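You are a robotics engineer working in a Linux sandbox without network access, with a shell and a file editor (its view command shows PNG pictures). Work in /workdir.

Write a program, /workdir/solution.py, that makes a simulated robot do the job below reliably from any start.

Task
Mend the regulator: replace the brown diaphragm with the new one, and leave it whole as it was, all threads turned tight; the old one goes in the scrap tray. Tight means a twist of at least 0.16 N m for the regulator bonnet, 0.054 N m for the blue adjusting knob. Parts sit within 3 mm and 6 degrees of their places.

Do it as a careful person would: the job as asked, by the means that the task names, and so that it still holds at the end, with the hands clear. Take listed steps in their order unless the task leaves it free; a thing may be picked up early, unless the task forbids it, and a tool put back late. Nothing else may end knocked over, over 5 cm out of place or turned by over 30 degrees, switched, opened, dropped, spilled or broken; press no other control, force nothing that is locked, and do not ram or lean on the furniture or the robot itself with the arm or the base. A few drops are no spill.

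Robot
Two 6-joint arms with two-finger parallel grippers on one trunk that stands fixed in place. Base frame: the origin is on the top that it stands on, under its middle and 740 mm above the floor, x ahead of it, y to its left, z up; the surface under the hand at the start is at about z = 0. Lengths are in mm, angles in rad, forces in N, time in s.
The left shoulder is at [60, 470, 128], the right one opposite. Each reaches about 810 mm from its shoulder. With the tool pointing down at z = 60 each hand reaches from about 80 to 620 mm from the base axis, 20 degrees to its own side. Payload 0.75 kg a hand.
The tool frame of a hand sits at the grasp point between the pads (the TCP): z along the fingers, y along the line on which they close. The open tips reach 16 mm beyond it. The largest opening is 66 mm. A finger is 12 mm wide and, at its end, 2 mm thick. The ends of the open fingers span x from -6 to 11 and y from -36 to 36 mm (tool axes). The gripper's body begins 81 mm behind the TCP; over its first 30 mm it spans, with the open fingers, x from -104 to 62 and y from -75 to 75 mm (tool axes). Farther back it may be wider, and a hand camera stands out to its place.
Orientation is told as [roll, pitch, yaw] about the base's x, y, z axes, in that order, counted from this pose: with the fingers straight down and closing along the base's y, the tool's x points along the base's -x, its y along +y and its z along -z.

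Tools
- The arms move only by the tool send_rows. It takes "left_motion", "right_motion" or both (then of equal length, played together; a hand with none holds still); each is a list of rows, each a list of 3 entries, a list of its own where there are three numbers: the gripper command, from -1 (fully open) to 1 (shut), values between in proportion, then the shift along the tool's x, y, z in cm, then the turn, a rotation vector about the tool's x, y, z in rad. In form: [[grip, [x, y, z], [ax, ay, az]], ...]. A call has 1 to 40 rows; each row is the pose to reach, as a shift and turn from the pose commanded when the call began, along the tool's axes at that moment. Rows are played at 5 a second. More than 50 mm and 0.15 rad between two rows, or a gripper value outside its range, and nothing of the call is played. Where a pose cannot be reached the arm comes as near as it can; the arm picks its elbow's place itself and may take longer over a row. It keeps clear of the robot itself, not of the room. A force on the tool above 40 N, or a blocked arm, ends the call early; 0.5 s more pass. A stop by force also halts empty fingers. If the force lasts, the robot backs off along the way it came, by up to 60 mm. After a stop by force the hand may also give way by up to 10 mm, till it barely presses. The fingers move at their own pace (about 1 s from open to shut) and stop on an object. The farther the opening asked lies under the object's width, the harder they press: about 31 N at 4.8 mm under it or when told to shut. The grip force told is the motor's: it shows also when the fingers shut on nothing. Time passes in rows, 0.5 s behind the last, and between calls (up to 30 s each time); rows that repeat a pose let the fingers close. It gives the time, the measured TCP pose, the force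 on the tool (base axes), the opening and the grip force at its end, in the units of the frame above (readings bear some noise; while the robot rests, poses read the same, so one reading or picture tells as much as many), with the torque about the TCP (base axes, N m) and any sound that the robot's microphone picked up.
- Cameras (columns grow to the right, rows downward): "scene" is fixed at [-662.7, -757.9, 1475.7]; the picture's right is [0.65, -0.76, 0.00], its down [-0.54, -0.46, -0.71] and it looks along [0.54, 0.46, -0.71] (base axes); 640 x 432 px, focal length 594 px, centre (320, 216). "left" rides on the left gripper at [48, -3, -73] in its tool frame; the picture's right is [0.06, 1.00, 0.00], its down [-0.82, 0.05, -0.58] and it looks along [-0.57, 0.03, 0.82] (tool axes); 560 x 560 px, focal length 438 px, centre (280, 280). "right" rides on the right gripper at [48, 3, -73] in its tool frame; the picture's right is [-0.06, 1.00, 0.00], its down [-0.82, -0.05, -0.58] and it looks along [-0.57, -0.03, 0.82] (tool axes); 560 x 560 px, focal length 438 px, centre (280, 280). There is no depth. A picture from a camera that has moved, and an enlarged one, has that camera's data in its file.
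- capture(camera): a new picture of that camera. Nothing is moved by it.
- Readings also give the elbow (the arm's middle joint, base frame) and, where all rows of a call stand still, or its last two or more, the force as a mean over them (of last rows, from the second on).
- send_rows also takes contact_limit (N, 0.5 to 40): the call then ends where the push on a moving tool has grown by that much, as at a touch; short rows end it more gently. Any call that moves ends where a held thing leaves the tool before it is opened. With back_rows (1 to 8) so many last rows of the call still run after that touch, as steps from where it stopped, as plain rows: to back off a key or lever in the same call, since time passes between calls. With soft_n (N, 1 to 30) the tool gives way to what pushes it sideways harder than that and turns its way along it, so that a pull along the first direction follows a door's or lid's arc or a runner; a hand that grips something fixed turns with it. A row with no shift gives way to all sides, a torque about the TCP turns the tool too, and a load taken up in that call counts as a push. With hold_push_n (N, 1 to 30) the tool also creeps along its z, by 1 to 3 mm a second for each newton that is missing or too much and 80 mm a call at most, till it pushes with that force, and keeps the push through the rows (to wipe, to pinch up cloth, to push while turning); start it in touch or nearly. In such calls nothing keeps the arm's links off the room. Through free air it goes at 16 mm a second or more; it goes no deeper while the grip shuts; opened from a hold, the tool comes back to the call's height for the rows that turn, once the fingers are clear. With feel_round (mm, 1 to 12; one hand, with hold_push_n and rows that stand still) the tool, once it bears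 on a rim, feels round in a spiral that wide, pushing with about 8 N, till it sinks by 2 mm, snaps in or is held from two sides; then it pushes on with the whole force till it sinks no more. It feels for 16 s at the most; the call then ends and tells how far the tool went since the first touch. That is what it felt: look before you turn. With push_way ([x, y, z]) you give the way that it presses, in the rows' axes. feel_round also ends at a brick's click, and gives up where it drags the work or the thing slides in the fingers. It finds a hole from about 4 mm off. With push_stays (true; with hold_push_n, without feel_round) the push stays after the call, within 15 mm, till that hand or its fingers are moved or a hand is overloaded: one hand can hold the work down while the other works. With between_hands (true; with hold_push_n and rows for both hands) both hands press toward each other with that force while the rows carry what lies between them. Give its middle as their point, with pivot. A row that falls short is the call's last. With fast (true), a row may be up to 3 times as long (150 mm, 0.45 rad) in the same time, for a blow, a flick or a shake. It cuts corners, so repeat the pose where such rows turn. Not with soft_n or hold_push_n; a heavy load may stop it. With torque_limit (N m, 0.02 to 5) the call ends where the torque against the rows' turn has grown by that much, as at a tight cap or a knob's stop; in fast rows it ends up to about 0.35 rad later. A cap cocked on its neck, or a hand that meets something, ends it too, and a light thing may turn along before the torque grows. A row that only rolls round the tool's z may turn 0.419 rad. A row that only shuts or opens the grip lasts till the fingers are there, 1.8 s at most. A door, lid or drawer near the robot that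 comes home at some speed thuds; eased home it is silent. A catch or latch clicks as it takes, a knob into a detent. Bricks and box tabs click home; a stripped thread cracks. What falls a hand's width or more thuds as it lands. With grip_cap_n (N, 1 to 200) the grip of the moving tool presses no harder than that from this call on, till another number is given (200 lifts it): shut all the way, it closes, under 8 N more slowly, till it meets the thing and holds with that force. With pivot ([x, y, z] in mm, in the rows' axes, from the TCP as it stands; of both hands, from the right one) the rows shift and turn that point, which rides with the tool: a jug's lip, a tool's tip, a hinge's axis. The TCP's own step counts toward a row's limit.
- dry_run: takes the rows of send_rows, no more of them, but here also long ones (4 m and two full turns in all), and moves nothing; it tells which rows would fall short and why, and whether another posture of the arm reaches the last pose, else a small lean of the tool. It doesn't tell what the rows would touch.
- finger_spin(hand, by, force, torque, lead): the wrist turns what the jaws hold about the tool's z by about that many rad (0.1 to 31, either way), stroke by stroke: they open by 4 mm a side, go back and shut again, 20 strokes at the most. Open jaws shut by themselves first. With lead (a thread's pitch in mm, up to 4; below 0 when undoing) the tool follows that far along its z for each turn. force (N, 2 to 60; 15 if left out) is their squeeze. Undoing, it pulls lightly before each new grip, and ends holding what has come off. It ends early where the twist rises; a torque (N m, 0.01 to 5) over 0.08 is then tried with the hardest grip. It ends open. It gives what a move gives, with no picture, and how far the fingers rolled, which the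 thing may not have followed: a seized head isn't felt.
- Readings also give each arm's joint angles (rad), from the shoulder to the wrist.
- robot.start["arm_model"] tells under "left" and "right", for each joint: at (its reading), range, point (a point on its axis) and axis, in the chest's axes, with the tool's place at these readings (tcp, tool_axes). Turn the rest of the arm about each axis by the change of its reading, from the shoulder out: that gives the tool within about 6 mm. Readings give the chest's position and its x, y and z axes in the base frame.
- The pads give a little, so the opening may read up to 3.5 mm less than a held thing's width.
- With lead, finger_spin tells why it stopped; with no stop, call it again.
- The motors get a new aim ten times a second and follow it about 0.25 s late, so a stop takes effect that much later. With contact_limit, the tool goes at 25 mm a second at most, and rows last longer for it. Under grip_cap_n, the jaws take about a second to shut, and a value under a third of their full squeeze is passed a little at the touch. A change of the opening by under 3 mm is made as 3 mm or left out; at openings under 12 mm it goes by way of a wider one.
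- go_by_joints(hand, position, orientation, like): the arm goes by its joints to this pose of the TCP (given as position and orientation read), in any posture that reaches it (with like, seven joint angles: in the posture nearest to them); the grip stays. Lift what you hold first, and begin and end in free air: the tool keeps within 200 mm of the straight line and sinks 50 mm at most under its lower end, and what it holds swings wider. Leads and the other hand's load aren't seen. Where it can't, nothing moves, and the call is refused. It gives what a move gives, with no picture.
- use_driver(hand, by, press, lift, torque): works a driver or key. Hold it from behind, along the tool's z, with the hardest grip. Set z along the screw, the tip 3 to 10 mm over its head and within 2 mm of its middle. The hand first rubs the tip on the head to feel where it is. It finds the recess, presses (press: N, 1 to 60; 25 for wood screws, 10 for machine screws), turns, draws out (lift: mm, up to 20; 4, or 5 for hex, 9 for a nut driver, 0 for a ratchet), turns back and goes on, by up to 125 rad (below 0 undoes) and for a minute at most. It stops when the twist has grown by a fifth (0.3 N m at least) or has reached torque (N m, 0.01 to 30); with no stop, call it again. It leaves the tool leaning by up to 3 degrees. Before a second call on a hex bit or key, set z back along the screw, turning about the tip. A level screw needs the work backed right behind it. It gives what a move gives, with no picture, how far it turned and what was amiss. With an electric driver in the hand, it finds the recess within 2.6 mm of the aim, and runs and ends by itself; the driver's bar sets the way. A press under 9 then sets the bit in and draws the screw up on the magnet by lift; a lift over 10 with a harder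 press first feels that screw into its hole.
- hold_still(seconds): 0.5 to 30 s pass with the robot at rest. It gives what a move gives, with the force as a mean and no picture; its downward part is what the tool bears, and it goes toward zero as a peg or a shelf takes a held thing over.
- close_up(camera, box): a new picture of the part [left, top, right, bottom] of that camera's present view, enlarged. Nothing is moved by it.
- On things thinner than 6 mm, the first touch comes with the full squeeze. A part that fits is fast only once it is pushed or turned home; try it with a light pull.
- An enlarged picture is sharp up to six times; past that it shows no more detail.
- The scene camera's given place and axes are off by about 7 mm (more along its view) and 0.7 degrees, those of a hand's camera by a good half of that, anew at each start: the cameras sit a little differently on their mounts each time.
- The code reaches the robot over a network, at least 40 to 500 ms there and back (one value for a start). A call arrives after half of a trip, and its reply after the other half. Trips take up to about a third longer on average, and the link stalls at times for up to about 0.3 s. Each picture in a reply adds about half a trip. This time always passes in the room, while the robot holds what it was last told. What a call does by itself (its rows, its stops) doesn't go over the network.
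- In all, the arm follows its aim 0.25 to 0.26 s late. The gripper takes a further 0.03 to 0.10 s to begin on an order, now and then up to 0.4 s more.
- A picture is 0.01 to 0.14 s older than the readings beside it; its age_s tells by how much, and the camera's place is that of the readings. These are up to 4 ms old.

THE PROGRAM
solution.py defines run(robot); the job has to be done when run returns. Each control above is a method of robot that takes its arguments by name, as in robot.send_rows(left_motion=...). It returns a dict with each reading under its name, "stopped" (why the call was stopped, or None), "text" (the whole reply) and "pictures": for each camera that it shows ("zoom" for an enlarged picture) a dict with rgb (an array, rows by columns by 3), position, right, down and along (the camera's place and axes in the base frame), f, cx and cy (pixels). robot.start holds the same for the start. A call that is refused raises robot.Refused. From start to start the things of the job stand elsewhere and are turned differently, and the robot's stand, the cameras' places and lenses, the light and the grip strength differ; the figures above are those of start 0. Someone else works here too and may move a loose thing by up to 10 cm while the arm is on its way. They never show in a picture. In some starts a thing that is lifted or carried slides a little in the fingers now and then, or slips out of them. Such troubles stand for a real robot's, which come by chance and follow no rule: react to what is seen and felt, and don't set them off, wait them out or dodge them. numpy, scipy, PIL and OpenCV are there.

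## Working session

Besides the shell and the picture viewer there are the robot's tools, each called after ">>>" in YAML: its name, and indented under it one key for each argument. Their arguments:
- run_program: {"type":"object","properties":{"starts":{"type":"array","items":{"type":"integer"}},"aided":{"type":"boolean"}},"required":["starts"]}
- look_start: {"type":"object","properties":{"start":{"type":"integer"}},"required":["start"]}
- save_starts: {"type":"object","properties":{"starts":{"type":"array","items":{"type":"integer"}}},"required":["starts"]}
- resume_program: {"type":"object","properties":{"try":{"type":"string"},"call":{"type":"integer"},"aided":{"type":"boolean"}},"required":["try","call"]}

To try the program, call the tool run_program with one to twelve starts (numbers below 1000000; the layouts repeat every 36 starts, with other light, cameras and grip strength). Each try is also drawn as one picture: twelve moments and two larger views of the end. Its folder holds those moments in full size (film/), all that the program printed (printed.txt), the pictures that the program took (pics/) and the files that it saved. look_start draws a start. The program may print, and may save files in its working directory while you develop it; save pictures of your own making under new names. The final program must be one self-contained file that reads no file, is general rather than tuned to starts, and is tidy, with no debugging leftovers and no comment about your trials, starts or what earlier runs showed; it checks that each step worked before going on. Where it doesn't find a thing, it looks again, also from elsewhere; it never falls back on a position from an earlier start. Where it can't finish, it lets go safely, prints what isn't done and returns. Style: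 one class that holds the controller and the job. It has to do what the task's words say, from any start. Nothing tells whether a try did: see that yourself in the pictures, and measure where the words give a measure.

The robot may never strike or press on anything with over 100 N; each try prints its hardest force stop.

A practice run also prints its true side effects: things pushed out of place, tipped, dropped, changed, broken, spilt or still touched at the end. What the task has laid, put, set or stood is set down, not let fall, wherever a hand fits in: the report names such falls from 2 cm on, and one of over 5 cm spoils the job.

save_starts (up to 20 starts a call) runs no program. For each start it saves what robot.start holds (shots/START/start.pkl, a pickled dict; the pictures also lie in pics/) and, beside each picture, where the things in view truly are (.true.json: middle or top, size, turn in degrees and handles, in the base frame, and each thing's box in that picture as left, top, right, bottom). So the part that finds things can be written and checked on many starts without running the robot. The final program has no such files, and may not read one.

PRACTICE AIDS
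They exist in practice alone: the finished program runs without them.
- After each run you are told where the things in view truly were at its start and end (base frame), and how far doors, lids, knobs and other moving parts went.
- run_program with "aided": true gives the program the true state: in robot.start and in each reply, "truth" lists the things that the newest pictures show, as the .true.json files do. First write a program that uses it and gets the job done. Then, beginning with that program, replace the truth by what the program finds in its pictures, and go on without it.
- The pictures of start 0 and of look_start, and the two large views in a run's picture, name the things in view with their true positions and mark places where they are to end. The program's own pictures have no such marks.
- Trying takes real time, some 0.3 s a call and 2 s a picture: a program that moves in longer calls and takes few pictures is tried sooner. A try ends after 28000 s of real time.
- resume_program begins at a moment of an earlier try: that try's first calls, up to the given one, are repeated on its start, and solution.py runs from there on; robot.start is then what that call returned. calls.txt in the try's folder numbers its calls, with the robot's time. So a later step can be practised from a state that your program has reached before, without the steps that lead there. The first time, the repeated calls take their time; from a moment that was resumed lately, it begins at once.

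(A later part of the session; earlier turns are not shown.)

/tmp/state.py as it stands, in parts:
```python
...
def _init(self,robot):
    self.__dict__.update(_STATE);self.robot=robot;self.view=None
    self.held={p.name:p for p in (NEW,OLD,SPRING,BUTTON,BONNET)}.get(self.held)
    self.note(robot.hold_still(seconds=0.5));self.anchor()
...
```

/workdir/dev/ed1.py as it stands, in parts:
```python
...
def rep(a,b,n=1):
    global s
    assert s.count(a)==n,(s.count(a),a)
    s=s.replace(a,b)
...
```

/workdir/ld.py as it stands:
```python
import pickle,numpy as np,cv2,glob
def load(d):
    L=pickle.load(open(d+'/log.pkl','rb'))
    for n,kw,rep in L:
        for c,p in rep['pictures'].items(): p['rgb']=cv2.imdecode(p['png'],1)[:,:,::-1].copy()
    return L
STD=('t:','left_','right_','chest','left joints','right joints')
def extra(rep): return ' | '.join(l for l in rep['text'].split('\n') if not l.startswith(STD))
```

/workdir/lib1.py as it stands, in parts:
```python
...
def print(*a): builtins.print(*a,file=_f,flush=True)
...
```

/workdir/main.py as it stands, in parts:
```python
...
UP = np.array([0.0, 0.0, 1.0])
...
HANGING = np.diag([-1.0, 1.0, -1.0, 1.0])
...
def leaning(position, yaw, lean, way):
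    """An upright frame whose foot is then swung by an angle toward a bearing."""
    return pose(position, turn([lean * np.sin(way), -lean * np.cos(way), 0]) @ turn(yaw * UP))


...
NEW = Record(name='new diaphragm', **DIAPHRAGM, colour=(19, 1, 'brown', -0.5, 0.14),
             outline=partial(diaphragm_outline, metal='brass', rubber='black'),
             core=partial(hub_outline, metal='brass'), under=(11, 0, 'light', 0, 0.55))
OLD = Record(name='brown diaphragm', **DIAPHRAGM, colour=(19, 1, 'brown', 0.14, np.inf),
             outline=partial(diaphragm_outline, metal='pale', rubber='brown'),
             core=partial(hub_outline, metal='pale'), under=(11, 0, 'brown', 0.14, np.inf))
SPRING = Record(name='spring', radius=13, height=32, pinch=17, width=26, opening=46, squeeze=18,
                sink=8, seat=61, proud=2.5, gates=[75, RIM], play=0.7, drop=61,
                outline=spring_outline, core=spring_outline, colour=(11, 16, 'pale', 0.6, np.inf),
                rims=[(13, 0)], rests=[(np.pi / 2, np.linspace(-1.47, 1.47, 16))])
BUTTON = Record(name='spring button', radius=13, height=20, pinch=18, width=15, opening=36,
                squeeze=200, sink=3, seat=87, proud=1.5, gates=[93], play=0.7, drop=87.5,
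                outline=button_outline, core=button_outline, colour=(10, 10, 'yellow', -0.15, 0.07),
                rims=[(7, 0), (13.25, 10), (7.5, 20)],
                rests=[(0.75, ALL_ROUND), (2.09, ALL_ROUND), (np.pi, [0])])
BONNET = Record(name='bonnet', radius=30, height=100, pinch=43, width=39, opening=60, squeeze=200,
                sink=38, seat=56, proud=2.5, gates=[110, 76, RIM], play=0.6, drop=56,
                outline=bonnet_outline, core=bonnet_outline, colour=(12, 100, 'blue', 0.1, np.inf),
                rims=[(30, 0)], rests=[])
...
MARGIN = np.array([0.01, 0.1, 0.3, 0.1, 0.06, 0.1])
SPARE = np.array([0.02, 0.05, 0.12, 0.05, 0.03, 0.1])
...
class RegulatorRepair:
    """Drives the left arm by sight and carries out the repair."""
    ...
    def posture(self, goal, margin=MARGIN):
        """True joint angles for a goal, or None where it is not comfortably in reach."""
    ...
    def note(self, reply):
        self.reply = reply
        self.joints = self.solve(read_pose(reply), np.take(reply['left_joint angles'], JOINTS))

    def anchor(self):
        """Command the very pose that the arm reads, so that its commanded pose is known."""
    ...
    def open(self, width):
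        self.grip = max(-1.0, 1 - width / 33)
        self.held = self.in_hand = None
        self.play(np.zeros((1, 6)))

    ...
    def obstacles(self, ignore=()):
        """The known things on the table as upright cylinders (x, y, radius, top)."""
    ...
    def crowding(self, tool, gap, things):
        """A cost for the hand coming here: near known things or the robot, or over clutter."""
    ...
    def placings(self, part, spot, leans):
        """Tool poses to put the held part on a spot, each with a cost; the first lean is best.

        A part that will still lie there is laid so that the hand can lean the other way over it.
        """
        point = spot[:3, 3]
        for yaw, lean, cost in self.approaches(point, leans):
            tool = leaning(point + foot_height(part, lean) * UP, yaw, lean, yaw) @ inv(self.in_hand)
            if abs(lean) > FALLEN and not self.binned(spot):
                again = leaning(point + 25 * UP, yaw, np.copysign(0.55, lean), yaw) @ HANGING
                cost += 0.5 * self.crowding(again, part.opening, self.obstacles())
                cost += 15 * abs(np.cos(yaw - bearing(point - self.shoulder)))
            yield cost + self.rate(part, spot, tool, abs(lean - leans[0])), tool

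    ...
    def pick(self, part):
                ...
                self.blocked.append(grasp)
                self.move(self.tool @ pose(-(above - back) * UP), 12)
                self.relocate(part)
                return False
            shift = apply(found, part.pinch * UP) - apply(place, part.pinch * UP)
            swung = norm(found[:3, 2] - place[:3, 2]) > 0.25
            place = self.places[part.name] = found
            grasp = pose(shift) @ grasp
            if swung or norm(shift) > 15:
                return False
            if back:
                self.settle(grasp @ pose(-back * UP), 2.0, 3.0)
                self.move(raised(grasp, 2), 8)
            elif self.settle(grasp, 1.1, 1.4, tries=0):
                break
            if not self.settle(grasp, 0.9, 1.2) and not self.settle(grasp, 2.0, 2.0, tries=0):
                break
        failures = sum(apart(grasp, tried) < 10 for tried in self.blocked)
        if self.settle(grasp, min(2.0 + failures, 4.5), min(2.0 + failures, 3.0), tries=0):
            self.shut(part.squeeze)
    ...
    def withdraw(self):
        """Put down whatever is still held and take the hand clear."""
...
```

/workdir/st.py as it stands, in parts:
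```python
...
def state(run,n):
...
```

```bash
cd /workdir && cat tr.sh && cat exp3.py && sh tr.sh 059_start213 383 700 70 170
```

```text
# compact trace: tr.sh RUN from to [n]
awk -v a=$2 -v b=$3 '$1>=a && $1<=b' runs/$1/dbg.txt | grep -v "  fit \|move -> True\|site view\|settle -> True\|anchor" | sed -E 's/  */ /g; s/detect view (spring button|spring|bonnet|new diaphragm|brown diaphragm) <[^>]*>/det/; s/ t=[0-9.]+//; s/TRUE (green spring|spring button|new diaphragm|brown diaphragm)/T/; s/(tilt [0-9]+) .*/\1/; s/\.[0-9]+//g; s/spring button/btn/' | awk '{k=$2; if(k=="T"&&pk=="T"){held=$0; next}; if(held!=""){print held; held=""}; pk=k; print}' | cut -c1-${5:-100} | head -${4:-70}

# ---- experiment: one injected drop per part, at a random place on its way
_I=Record(left=None,on=False)
_c=RegulatorRepair.carry
def _carry(self,place,height):
    if _I.left is None:
        rng=np.random.default_rng(int(abs(self.regulator[0,3])*1000))
        _I.left={p.name:rng.uniform(0,d) for p,d in PARTS}
    _I.on=True
    try: return _c(self,place,height)
    finally: _I.on=False
RegulatorRepair.carry=_carry
_f=RegulatorRepair.follow
def _follow(self,path,moving,learning):
    part=self.held
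    if _I.on and part and part.name in _I.left:
        pts=np.array([self.tool[:3,3]]+[self.chain(j+self.offsets)[0][:3,3] for j in path])
        run=np.cumsum(norm(np.diff(pts,axis=0),axis=1))
        if run[-1]>_I.left[part.name]:
            k=int(np.searchsorted(run,_I.left.pop(part.name)))+1
            _f(self,path[:k],moving,0.0)
            _p('INJECT',part.name,_s(self.tool@self.in_hand))
            g=self.grip;self.grip=1-(part.width+5)/33;self.play(np.zeros((1,6)));self.grip=g;self.play(np.zeros((2,6)))
            return False
        _I.left[part.name]-=run[-1]
    return _f(self,path,moving,learning)
RegulatorRepair.follow=_follow
PARTS=[(BUTTON,420),(SPRING,450),(OLD,300),(NEW,200)]
 383 T [224, 258, 85] tilt 0
 383 INJECT new diaphragm <[218 256 76] t0 y18>
 384 T [63, 174, 16] tilt 119
 385 T [64, 206, 11] tilt 134
 385 move -> False n=3 at <[218 258 98] t-0 y17> err [25 60 1. ] F[5, -6, -0]
 385 < install -> False 
 386 T [46, 195, 11] tilt 134
 386 inspect -> False 
 386 > pick new diaphragm
 388 choose -> <[218 258 99. ] t-0 y-19> 
 392 det 40 -> None 
 393 > relocate new diaphragm
 397 det 130 -> None 
 400 det 130 -> None 
 400 > search new diaphragm
 405 det 220 -> None 
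 410 det 220 -> <[256 282 60] t129 y170> 
 415 det 40 -> None 
 422 det 40 -> None 
 431 det 40 -> None 
 436 det 220 -> <[ 33 194 17. ] t-43 y0> 
 439 det 40 -> <[ 33 194 16] t-44 y0> 
 439 < search -> None 
 439 < relocate -> None 
 439 < pick -> False 
 439 > pick new diaphragm
 441 choose -> <[ 40 195 25] t-36 y-171> 
 449 det 40 -> <[ 31 193 17. ] t-46 y-0> 
 455 det 40 -> <[ 32 194. 20] t-2 y168> 
 455 < pick -> False 
 455 > pick new diaphragm
 457 choose -> <[ 37 198 29] t-40 y40> 
 466 det 40 -> <[ 33 194 18. ] t-43 y29> 
 466 < pick -> False 
 466 > pick new diaphragm
 468 choose -> <[ 40 195 26] t-40 y-170> 
 477 det 40 -> <[ 33 194 19] t-10 y169> 
 477 < pick -> False 
 477 > pick new diaphragm
 479 choose -> <[ 40 194 28] t-40 y-173> 
 481 det 40 -> <[ 33 194 19] t-10 y169> 
 485 det 40 -> <[ 31 193 17] t-47 y-13> 
 485 < pick -> False 
 485 > pick new diaphragm
 487 choose -> <[ 38 194 26] t-40 y-170> 
 491 det 40 -> <[ 33 193 19] t-9 y168> 
 491 < pick -> False 
 491 > pick new diaphragm
 493 choose -> <[ 39 194 28] t-40 y-174> 
 495 det 40 -> <[ 33 194. 19] t-11 y168> 
 499 det 40 -> <[ 31 193 17] t-47 y30> 
 499 < pick -> False 
 499 > pick new diaphragm
 501 choose -> <[ 38 195 26] t-40 y-170> 
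 505 det 40 -> <[ 33 193 19] t-10 y168> 
 505 < pick -> False 
 505 > pick new diaphragm
 507 choose -> <[ 39 194 28] t-40 y-174> 
 511 det 40 -> <[ 34. 194 20. ] t-10 y168> 
 515 det 40 -> <[ 31 193 17. ] t-47 y-13> 
 515 < pick -> False 
 515 > pick new diaphragm
 517 choose -> <[ 38 195 26. ] t-40 y-170> 
 521 det 40 -> <[ 33 194 19] t-9 y168> 
 521 < pick -> False 
 521 > pick new diaphragm
 523 choose -> <[ 39 194 28] t-40 y-175> 
 525 det 40 -> <[ 31 193 17. ] t-46 y30> 
 525 < pick -> False 
 525 > pick new diaphragm
```

```bash
cd /workdir && sh tr.sh 059_start223 330 700 110 130; cat t34.py; cat t45.py; cat st.py
```

```text
 330 T [217, 172, 87] tilt 0
 330 INJECT new diaphragm <[213. 170 77] t0 y-10>
 331 T [194, 171, 9] tilt 180
 332 move -> False n=3 at <[212 171 99] t-0 y-10> err [33 46 -1. ] F[4, -9, -0]
 332 < install -> False 
 333 inspect -> False 
 333 > pick new diaphragm
 335 choose -> <[212. 171 100] t-0 y-63> 
 339 det 40 -> <[190. 169 16] t-1 y-126> 
 339 < pick -> False 
 339 > pick new diaphragm
 341 choose -> <[188 168 27] t-8 y19> 
 347 det 40 -> <[189 170 16] t-2 y-133> 
 351 det 40 -> <[189 170 16] t-2 y-133> 
 352 T [195, 171, 9] tilt 179
 352 shut 12 -> None gap 42 force 10
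 354 T [195, 172, 20] tilt 179
 354 < pick -> True 
 355 inspect -> True in_hand [-0 -0 9] axis [ 4 -0] place <[190 170 28] t-3 y20>
 355 > install new diaphragm
 356 T [195, 172, 21] tilt 179
 356 inspect -> True in_hand [ 0 -0 2] axis [-4 0] place <[188 169 35] t-12 y20>
 356 > park new diaphragm
 357 T [195, 170, 22] tilt 179
 357 choose -> <[220. 598 20] t-36 y125> 
 359 T [196, 173, 114] tilt 179
 365 T [220, 608, 30] tilt 151
 366 inspect -> True in_hand [-0 -0 9] axis [6 0] place <[217 603 37] t-30 y125>
 366 > set_down new diaphragm <[220. 600. 17] t-40 y125>
 368 T [223, 606, 16] tilt 142
 369 inspect -> True in_hand [-0 -0 9] axis [6 0] place <[220 599 22] t-39 y125>
 370 T [221, 606, 13] tilt 141
 371 T [220, 606, 11] tilt 141
 371 creep 17 [-0 -0 9] -> True n=2 at <[222 594 23] t-47 y124> F[-2, 0, 5]
 371 > release new diaphragm
 372 T [220, 605, 11] tilt 141
 373 T [223, 606, 11] tilt 134
 376 det 40 -> <[221 601 16] t-47 y123> 
 376 < release -> <[221 601 16] t-47 y123> 
 376 < set_down -> <[221 601 16] t-47 y123> 
 376 < park -> False 
 376 < install -> False 
 376 > pick new diaphragm
 378 choose -> <[218 603 27] t-16 y140> 
 387 det 40 -> <[223 601 17. ] t-43 y124> 
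 392 det 40 -> <[223 601 17. ] t-43 y124> 
 393 T [222, 605, 11] tilt 134
 393 shut 12 -> None gap 42 force 10
 395 T [221, 605, 22] tilt 134
 395 < pick -> True 
 396 inspect -> True in_hand [-0 -0 10] axis [-49 -0. ] place <[221 600 28] t-43 y139>
 396 > install new diaphragm
 397 inspect -> True in_hand [-0 -0 10] axis [-49 -0. ] place <[221 600 28] t-43 y139>
 397 > park new diaphragm
 398 T [222, 606, 24] tilt 134
 398 choose -> <[223 594 29] t-36 y125> 
 399 T [220, 604, 38] tilt 134
 405 T [220, 606, 48] tilt 82
 406 inspect -> True in_hand [-0 -0 10] axis [-49 0] place <[219 598 46] t84 y123>
 406 > set_down new diaphragm <[220. 600. 21] t84 y125>
 407 T [220, 606, 27] tilt 82
 408 inspect -> True in_hand [-0 -0 10] axis [-49 0. ] place <[219 598 26] t84 y121>
 409 T [219, 606, 24] tilt 82
 410 T [218, 606, 23] tilt 82
 411 creep 21 [-0 -0 10] -> True n=3 at <[222. 593 29] t-36 y124> F[-4, -0, 1]
 411 > release new diaphragm
 412 T [217, 606, 23] tilt 81
 413 T [204, 627, 9] tilt 180
 416 det 40 -> <[199 624 17] t-1 y79> 
 416 < release -> <[199 624 17] t-1 y79> 
 416 < set_down -> <[199 624 17] t-1 y79> 
 416 < park -> False 
 416 < install -> False 
 416 > pick new diaphragm
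 418 choose -> <[203 619 26] t-36 y-55> 
 427 det 40 -> <[200 625 16] t-0 y79> 
 431 det 40 -> <[200 626. 17] t-0 y79> 
 432 shut 12 -> None gap 42 force 9
 434 T [204, 626, 20] tilt 180
 434 < pick -> True 
 435 inspect -> True in_hand [ 0 -0 10] axis [-34 -0] place <[200 625 28] t-0 y-55>
 435 > install new diaphragm
 436 inspect -> True in_hand [ 0 -0 10] axis [-34 -0] place <[200 625 28] t-0 y-55>
 436 > park new diaphragm
 437 T [206, 627, 21] tilt 180
 437 choose -> <[223 594 29] t-36 y125> 
 438 T [205, 627, 37] tilt 180
 444 T [218, 606, 44] tilt 107
 445 inspect -> True in_hand [-0 -0 10] axis [-34 -0] place <[217 598 46] t107 y124>
 445 > set_down new diaphragm <[220. 600. 21.] t106 y125>
 446 T [221, 606, 23] tilt 107
 447 inspect -> True in_hand [-0 -0 10] axis [-34 -0] place <[220 598 25] t107 y125>
 448 T [220, 607, 21] tilt 106
 452 T [218, 608, 18] tilt 110
 452 creep 20 [-0 -0 10] -> True n=5 at <[221 595 28] t-37 y124> F[-3, 1, 5]
 452 > release new diaphragm
 453 T [217, 608, 18] tilt 110
 454 T [215, 612, 11] tilt 134
 457 det 40 -> <[213 606 16] t-47 y-134> 
 457 < release -> <[213 606 16] t-47 y-134> 
 457 < set_down -> <[213 606 16] t-47 y-134> 
 457 < park -> False 
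 457 < install -> False 
 457 > pick new diaphragm
 459 choose -> <[211 609 27] t-16 y129> 
 467 det 40 -> <[215. 607 17. ] t-43 y-133> 
 473 det 40 -> <[215. 607. 17.] t-43 y-133> 
 474 T [214, 612, 11] tilt 134
 474 shut 12 -> None gap 42 force 9
 476 T [213, 612, 23] tilt 134
from bench import *
import sys
ims=[];lab=[]
for spec in sys.argv[1:]:
    n,ii=spec.split(':');r=Run(n)
    for i in map(int,ii.split(',')):
        v=r.view(i);ims.append(v.rgb[:,:,::-1].copy());lab.append('%s %d'%(n[-2:],i))
sheet(ims,3,labels=lab)
import cv2,sys,numpy as np,glob
d='runs/%s/pics/'%sys.argv[1]
ims=[]
for n in sys.argv[2].split(','):
    im=cv2.imread(d+'%03d_left.png'%int(n));im=cv2.resize(im,(336,336),interpolation=cv2.INTER_AREA);cv2.putText(im,n,(4,16),0,.6,(0,0,255),2);ims.append(im)
while len(ims)%5: ims.append(0*ims[0])
cv2.imwrite('v/a.jpg',np.vstack([np.hstack(ims[i:i+5]) for i in range(0,len(ims),5)]))
# state of a run at call N, by replaying its own solution.py; cached
import sys,os,pickle,importlib.util,numpy as np
from rp import Fake,Stop,rundir,view_at
from ld import load
def state(run,n):
    fn='cache/%s_%d.pkl'%(run,n);os.makedirs('cache',exist_ok=True)
    if not os.path.exists(fn):
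        sp=importlib.util.spec_from_file_location('sol',rundir(run)+'/solution.py');S=importlib.util.module_from_spec(sp);sp.loader.exec_module(S)
        f=Fake(load(rundir(run)),n);f.log=[];S._D.robot=f;job=S.RegulatorRepair(f)
        try: job.run()
        except Stop: pass
        d={k:v for k,v in job.__dict__.items() if k not in('robot','view','reply')};d['held']=job.held and job.held.name
        pickle.dump(d,open(fn,'wb'))
    return pickle.load(open(fn,'rb'))
def job_at(run,n):
    import main as M
    j=M.RegulatorRepair.__new__(M.RegulatorRepair);j.__dict__.update(state(run,n))
    j.held={p.name:p for p in (M.NEW,M.OLD,M.SPRING,M.BUTTON,M.BONNET)}.get(j.held)
    return j
if __name__=='__main__': state(sys.argv[1],int(sys.argv[2]))
```

```bash
cd /workdir && cat mkres.py; cat dev/ed1.py | head -30; sh tr.sh 059_start219 427 990 200 110 | grep -E "choose|release ->|inspect -> True" | awk '{k=$2; if(k!=pk)print; pk=k}' | head -50
```

```text
# usage: mkres.py RUN CALL MODULE > state.py : job state of a replayed run as a literal
import sys,pickle,zlib,base64,numpy as np
sys.path.insert(0,'old')
import rp
M,job,L=rp.replay(sys.argv[1],int(sys.argv[2]),sys.argv[3])
st={k:v for k,v in job.__dict__.items() if k not in('robot','view','reply','held')}
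st['table']=np.float32(st['table']);st['held']=job.held.name if job.held else None
print('import base64 as _b,zlib as _z\n_STATE=_pk.loads(_z.decompress(_b.b64decode(%r)))'%base64.b64encode(zlib.compress(pickle.dumps(st))))
print('''def _init(self,robot):
    self.__dict__.update(_STATE);self.robot=robot;self.view=None
    self.held={p.name:p for p in (NEW,OLD,SPRING,BUTTON,BONNET)}.get(self.held)
    self.note(robot.hold_still(seconds=0.5));self.anchor()
RegulatorRepair.__init__=_init''')
import re
s=open('main.py').read()
def rep(a,b,n=1):
    global s
    assert s.count(a)==n,(s.count(a),a)
    s=s.replace(a,b)
def meth(name,new):
    """replace a whole method (with decorator kept)"""
    global s
    m=re.search(r'    def %s\(.*?(?=\n    (?:def |@|# ---)|\n\ndef run)'%name,s,re.S)
    assert m,name
    s=s[:m.start()]+new.strip('\n')+'\n'+s[m.end():]
 432 choose -> <[264 197 99] t-0 y-53> 
 501 < release -> <[249 158. 16. ] t-46 y-53> 
 503 choose -> <[255 154 25] t-36 y147> 
 521 < release -> <[252 154 15] t-42 y-50> 
 523 choose -> <[258 150 25. ] t-36 y147> 
 543 < release -> <[257. 150 16] t-42 y-10> 
 545 choose -> <[262 147 26] t-32 y147> 
 568 < release -> None 
 570 choose -> <[265 144. 26] t-28 y147> 
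 621 < release -> <[266 145 14] t-46 y-9> 
 623 choose -> <[270. 145 25] t-16 y-5> 
 676 inspect -> True in_hand [-3 0 12] axis [-19 0] place <[273 143 26] t-19 y-23>
 678 choose -> <[267 754 26] t-36 y141> 
 689 inspect -> True in_hand [-0 1 9] axis [-27 0] place <[264 758 42] t115 y142>
 704 < release -> <[258 764. 18] t-45 y-139> 
 706 choose -> <[257 765 30] t-8 y122> 
 724 inspect -> True in_hand [-0 0 11] axis [-43 1] place <[259 766 29] t-45 y161>
 726 choose -> <[266. 714 29] t-44 y136> 
 732 inspect -> True in_hand [-0 0 11] axis [-43 1] place <[262. 721 46] t86 y136>
 744 < release -> <[239 740 18] t-2 y102> 
 746 choose -> <[243 735 27] t-40 y-54> 
 762 inspect -> True in_hand [-1 0 9] axis [-36 0] place <[239 740 31] t-0 y-54>
 764 choose -> <[265 755 28] t-36 y141> 
```

```bash
cd /workdir && cp main.py old/main_059.py && cat > dev/e68.py <<'EOF'
exec(open('dev/ed1.py').read())
rep("""                again = leaning(point + 25 * UP, yaw, np.copysign(0.55, lean), yaw) @ HANGING
                cost += 0.5 * self.crowding(again, part.opening, self.obstacles())
""","""                again = leaning(point + 25 * UP, yaw, np.copysign(0.65, lean), yaw) @ HANGING
                cost += 0.5 * self.crowding(again, part.opening, self.obstacles())
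                cost += 100 * (self.posture(again, MARGIN + SPARE) is None)
""")
rep("""            if swung or norm(shift) > 15:
                return False
""","""            if swung or norm(shift) > 15:
                self.blocked += [grasp] * int(swung)
                return False
""")
open('main.py','w').write(s)
EOF
python dev/e68.py; cat rp.py | head -60; cat t50.py; ls runs | tail -15
```

```text
# offline replay: runs the present main.py against a log until call N (or divergence); gives the job object
import sys,glob,numpy as np,cv2
from ld import load
import importlib
class Stop(BaseException): pass
class Fake:
    class Refused(Exception): pass
    def __init__(s,L,upto): s.L=L;s.start=L[0][2];s.i=0;s.upto=upto
    def __getattr__(s,n):
        def g(**kw):
            s.i+=1
            if s.i>s.upto or s.i>=len(s.L): raise Stop()
            assert s.L[s.i][0]==n,(s.i,s.L[s.i][0],n)
            return s.L[s.i][2]
        return g
def rundir(p): return sorted(glob.glob('runs/%s*'%p))[-1]
def replay(p,upto,mod='main'):
    M=importlib.import_module(mod)
    L=load(rundir(p));f=Fake(L,upto);job=M.RegulatorRepair(f)
    try: job.run()
    except Stop: pass
    return M,job,L
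def view_at(M,job,L,i):
    p=L[i][2]['pictures']['left']
    j=max(k for k in range(i+1) if 'left_joint angles' in L[k][2])
    rep=L[j][2]
    q=job.solve(M.camera_pose(p)@np.linalg.inv(job.read_mount),np.take(rep['left_joint angles'],M.JOINTS))
    v=dict(rgb=p['rgb'],joints=q,gap=rep['left_finger_gap'],focal=p['f'],centre=np.array([p['cx'],p['cy']])-.5)
    return job.develop(v)
def overlay(M,job,v,shape,frame,im=None,col=(0,255,0),z=1):
    if im is None: im=cv2.resize(v.rgb[:,:,::-1],None,fx=z,fy=z,interpolation=cv2.INTER_CUBIC).copy()
    eye=M.apply(np.linalg.inv(frame),v.camera[:3,3])
    for p in job.project(v,M.apply(frame,shape(eye)[0])):
        cv2.circle(im,tuple(np.int32(np.round(((p+.5)*z-.5)*16))),16*max(1,z//2),col,-1,cv2.LINE_AA,4)
    return im
# offline detection of dropped parts in the logged views
from st import *
import main as M,re,time
from main import *
np.set_printoptions(suppress=True,precision=0,linewidth=200)
TN={'spring':'green spring'}
C={207:(149,NEW),209:(394,NEW),210:(525,OLD),211:(304,OLD),201:(293,OLD),208:(238,SPRING),200:(275,BUTTON),203:(207,BUTTON),205:(250,SPRING),206:(225,BUTTON)}
for n in map(int,sys.argv[1].split(',')):
    c,part=C[n];run='057_start%d'%n;j=job_at(run,c);L=load(rundir(run));j.held=None
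    lines=[l for l in open(rundir(run)+'/dbg.txt') if 'detect view' in l and int(l.split()[0])>c][:int(sys.argv[2])]
    for l in lines:
        i=int(l.split()[0]);m=re.search(r'<\[(.*?)\].*?> (\d+) ->',l);near=pose([float(x) for x in m[1].split()]);reach=int(m[2])
        if reach==220: j.places.pop(part.name,None)
        tr=[t for k in range(i+1) for t in L[k][2].get('truth',[]) if t['name']==TN.get(part.name,part.name) and 'centre' in t][-1]
        v=j.view=view_at(M,j,L,i);t=time.process_time();fits=[]
        of=j.fit
        def fit(*a,**k):
            r=of(*a,**k);fits.append(r);return r
        j.fit=fit;f=j.detect(v,part,near,reach);del j.fit
        px=j.project(v,np.array(tr['centre'],float));vis=(px>0).all() and (px<560).all() and v.free[int(px[1]),int(px[0])]
        sh=[r.share for r in fits if r.pose is f]
        print(n,i,reach,'true',tr['centre'],tr['tilt'],'vis' if vis else '-','d%.0f'%norm(v.camera[:3,3]-tr['centre']),'->',None if f is None else (apply(f,part.height/2*UP),round(np.degrees(tilt(f))),'%.2f'%sh[0] if sh else ''),'n',len(fits),'%.0fs'%(time.process_time()-t),flush=True)
058_start209
058_start210
058_start211
059_start212
059_start213
059_start214
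059_start215
059_start216
059_start217
059_start218
059_start219
059_start220
059_start221
059_start222
059_start223
```

```bash
cd /workdir && cat > dev/e69.py <<'EOF'
exec(open('dev/ed1.py').read())
rep("""            if swung or norm(shift) > 15:
                self.blocked += [grasp] * int(swung)
                return False
""","""            if swung:
                self.blocked.append(grasp)
            if swung or norm(shift) > 15:
                return False
""")
open('main.py','w').write(s)
EOF
python dev/e69.py
cat > mkres2.py <<'EOF'
# usage: mkres2.py RUN CALL 'statement' : solution.py that resumes with the run's replayed state
import sys,pickle,zlib,base64,numpy as np,io,contextlib
from st import state
with contextlib.redirect_stdout(io.StringIO()): st=state(sys.argv[1],int(sys.argv[2]))
st['table']=np.float32(st['table'])
out=open('main.py').read()+open('hook.py').read()
out+='\nimport pickle as _pk2,base64 as _b,zlib as _z\n_STATE=_pk2.loads(_z.decompress(_b.b64decode(%r)))\n'%base64.b64encode(zlib.compress(pickle.dumps(st)))
out+='''def _init(self,robot):
    self.__dict__.update(_STATE);self.robot=robot;self.view=None
    self.held={p.name:p for p in (NEW,OLD,SPRING,BUTTON,BONNET)}.get(self.held)
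    self.note(robot.hold_still(seconds=0.5));self.anchor()
RegulatorRepair.__init__=_init
def _run(self):
    try: %s; print('done')
    except RuntimeError as e: print('Stopped',e)
    self.withdraw()
RegulatorRepair.run=_run
'''%sys.argv[3]
open('solution.py','w').write(out)
EOF
(python st.py 059_start213 386 >/dev/null & python st.py 059_start223 333 > /dev/null & python st.py 059_start219 430 >/dev/null & wait); python mkres2.py 059_start223 333 'self.bring(NEW,self.install)'; tail -c 600 solution.py; cat hook.py | tail -30
```

```text
m0t3189oYd/+XarffPnvDYBxzYv/Xzr/mjv/1kcb2nffsbfmjPUy73qsf6hS+46YYbbz1qKOiFr1kW89K7Hrz5ncde+oW19//LB/7x7W/7ybV3ftu/XfXWB2f5kave8iuf+u6b1l5/+dknzX72C2uP/+ie63/muz8vHrZH/3+0lGge')))
def _init(self,robot):
    self.__dict__.update(_STATE);self.robot=robot;self.view=None
    self.held={p.name:p for p in (NEW,OLD,SPRING,BUTTON,BONNET)}.get(self.held)
    self.note(robot.hold_still(seconds=0.5));self.anchor()
RegulatorRepair.__init__=_init
def _run(self):
    try: self.bring(NEW,self.install); print('done')
    except RuntimeError as e: print('Stopped',e)
    self.withdraw()
RegulatorRepair.run=_run
def _wrap(name,big):
    f=getattr(RegulatorRepair,name)
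    def g(self,*a,**k):
        if big: _p('>',name,*map(_s,a),'t=%s'%self.reply['t'])
        n=len(_D.robot.log);_D.depth+=1
        try: r=f(self,*a,**k)
        finally: _D.depth-=1
        x=''
        if name in('settle','move','creep'):
            if name=='settle' and len(_D.robot.log)==n and k.get('tries')==0: return r
            x='n=%d at %s'%(len(_D.robot.log)-n,_s(self.tool))
            if name!='creep' and a[0] is not None: x+=' err %s'%difference(a[0],self.tool)[:3].round(1)
            x+=' F%s'%self.reply['left_wrist_force']
        if name=='inspect' and self.held: x='in_hand %s axis %s place %s'%(self.in_hand[:3,3],np.degrees(self.in_hand[:2,2]).round(1),_s(self.places[self.held.name]))
        if name=='shut': x='gap %s force %s'%(self.reply['left_finger_gap'],self.reply['left_gripper_force'])
        if name=='roll': x='q6 %.2f T%s F%s %s'%(self.joints[5],self.reply['left_ft_torque'],self.reply['left_wrist_force'],_s(self.tool))
        if name=='calibrate': x='offsets %s mount %s reg %s gain %s sag %s drag %s'%(np.degrees(self.offsets),difference(self.mount,self.read_mount)*[1,1,1,57,57,57],_s(self.regulator),self.gain,(self.sag*1e3).round(0),(self.drag*1e3).round(0))
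        if name=='fit': _p('  fit',getattr(a[1],'__name__','part')[:6],_s(r));return r
        _p('<' if big else ' ',name,*([] if big or name in('move','settle','choose') else map(_s,a)),'->',_s(r),x)
        return r
    setattr(RegulatorRepair,name,g)
for _n in 'find_regulator calibrate search relocate pick set_down park discard install bring tighten unscrew release back_off_knob unscrew_bonnet close_bonnet close_knob withdraw'.split(): _wrap(_n,True)
for _n in 'move settle creep roll shut detect inspect spot_regulator site choose align seated knob_height over_tray fit find_fingertips anchor'.split(): _wrap(_n,False)
def run(robot,out='dbg.txt'):
    _D.robot=robot=Logged(robot);_D.f=open(out,'w');_D.job=job=RegulatorRepair(robot);t=_tm.process_time()
    try: job.run()
    except Exception: _tb.print_exc();_p(_tb.format_exc())
    finally:
        print('calls',len(robot.log),'t',job.reply['t'],'cpu %.0f'%(_tm.process_time()-t),'MB',__import__('resource').getrusage(0).ru_maxrss//1024)
        if out=='dbg.txt': _pk.dump(robot.log,open('log.pkl','wb'))
```

>>> resume_program:
  try: "059_start223"
  call: 333
  aided: true

```text
start 223: the program ran to its end; ended at 709 s after 146 calls; force stops 0; side effects: none; picture: runs/060_start223/film.png
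truly, at the start (base frame, mm): new diaphragm middle [183.0, 131.0, 9.0], turned 118.0 degrees; regulator bonnet middle [250.0, 220.0, 84.0], turned -90.0 degrees; blue adjusting knob middle [250.0, 220.0, 129.0], turned -90.0 degrees; scrap tray top [171.0, -69.0, 4.0], turned -93.0 degrees; leaflet middle [454.0, 286.0, 133.0], turned -87.0 degrees; red hose plug middle [368.0, -460.0, 9.0], turned -90.0 degrees; red hose middle [275.0, -387.0, 5.0]; red hose plug middle [368.0, -315.0, 9.0], turned -90.0 degrees; blue hose plug middle [368.0, -255.0, 9.0], turned -90.0 degrees; hose chart middle [630.0, -550.0, 148.0], turned -90.0 degrees
truly, at the end (base frame, mm): new diaphragm middle [250.0, 219.0, 66.0], turned 95.0 degrees; green spring middle [144.0, 283.0, 16.0], turned 157.0 degrees; spring button middle [305.0, 11.0, 10.0], turned 162.0 degrees; regulator bonnet middle [243.0, 382.0, 32.0], turned 54.0 degrees; blue adjusting knob middle [243.0, 382.0, 80.0], turned 48.0 degrees; brown diaphragm middle [170.0, -70.0, 13.0], turned 82.0 degrees; scrap tray top [171.0, -69.0, 4.0], turned -93.0 degrees; leaflet middle [454.0, 286.0, 133.0], turned -87.0 degrees; red hose plug middle [368.0, -460.0, 9.0], turned -90.0 degrees; red hose middle [275.0, -387.0, 5.0]; red hose plug middle [368.0, -315.0, 9.0], turned -90.0 degrees; blue hose plug middle [368.0, -255.0, 9.0], turned -90.0 degrees; scrap tray middle [171.0, -69.0, 15.0], turned -93.0 degrees; hose chart middle [630.0, -550.0, 148.0], turned -90.0 degrees
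done
calls 147 t 708.6 cpu 35 MB 368
```

```bash
cd /workdir && sh tr.sh 060_start223 0 990 300 110 | grep -E "choose|release ->|inspect -> True" | awk '{k=$2; if(k!=pk)print; pk=k}' | head -30; python mkres2.py 059_start213 386 'self.bring(NEW,self.install)'
```

```text
 4 choose -> <[212. 171 100] t-0 y-63> 
 25 inspect -> True in_hand [-0 -0 8] axis [5. 0.] place <[189 169 28] t-2 y19>
 27 choose -> <[238 574 25] t-36 y98> 
 38 inspect -> True in_hand [-0 -0 9] axis [6 0] place <[240. 568 42] t-42 y98>
 49 < release -> <[237 567 16] t-44 y99> 
 56 choose -> <[237 562 27. ] t-24 y-84> 
 75 inspect -> True in_hand [ 1 -0 12] axis [-53 0] place <[237 566 28] t-44 y-83>
 77 choose -> <[240 562 30] t-44 y98> 
 90 inspect -> True in_hand [ 1 -0 12] axis [-53 0] place <[240 569 45] t66 y97>
 99 < release -> <[238 555. 0] t0 y0> 
 101 choose -> <[238 554 23] t-0 y25> 
 118 inspect -> True in_hand [ 0 -0 22] axis [0 0] place <[239 554 11] t0 y25>
 143 < release -> <[245 217 56] t0 y0> 
```

>>> resume_program:
  try: "059_start213"
  call: 386
  aided: true

```text
start 213: the program ran to its end; ended at 839 s after 164 calls; force stops 0; side effects: none; picture: runs/061_start213/film.png
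truly, at the start (base frame, mm): new diaphragm middle [212.0, 225.0, 9.0], turned 62.0 degrees; regulator bonnet middle [250.0, 320.0, 84.0], turned -90.0 degrees; blue adjusting knob middle [250.0, 320.0, 129.0], turned -90.0 degrees; scrap tray top [196.0, 94.0, 4.0], turned -128.0 degrees; leaflet middle [465.0, 360.0, 133.0], turned -73.0 degrees; red hose plug middle [368.0, -360.0, 9.0], turned -90.0 degrees; red hose middle [275.0, -287.0, 5.0]; hose chart middle [630.0, -450.0, 148.0], turned -90.0 degrees; scrap tray middle [196.0, 94.0, 15.0], turned -128.0 degrees; red hose plug middle [368.0, -215.0, 9.0], turned -90.0 degrees
truly, at the end (base frame, mm): new diaphragm middle [250.0, 320.0, 66.0], turned 96.0 degrees; green spring middle [416.0, 43.0, 16.0], turned 87.0 degrees; spring button middle [318.0, -11.0, 10.0], turned 5.0 degrees; regulator bonnet middle [223.0, 591.0, 32.0], turned 39.0 degrees; blue adjusting knob middle [223.0, 591.0, 80.0], turned 38.0 degrees; brown diaphragm middle [198.0, 92.0, 13.0], turned 154.0 degrees; scrap tray top [196.0, 94.0, 4.0], turned -128.0 degrees; leaflet middle [465.0, 360.0, 133.0], turned -73.0 degrees; red hose plug middle [368.0, -360.0, 9.0], turned -90.0 degrees; scrap tray middle [196.0, 94.0, 15.0], turned -128.0 degrees; red hose middle [275.0, -287.0, 5.0]; hose chart middle [630.0, -450.0, 148.0], turned -90.0 degrees; red hose plug middle [368.0, -215.0, 9.0], turned -90.0 degrees
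done
calls 165 t 839.3 cpu 70 MB 383
```

```bash
cd /workdir && awk 'length>100' main.py; python -m pyflakes main.py 2>/dev/null; cp main.py old/main_062.py && cp main.py solution.py && python -c "import solution"
```

```text
(no output)
```

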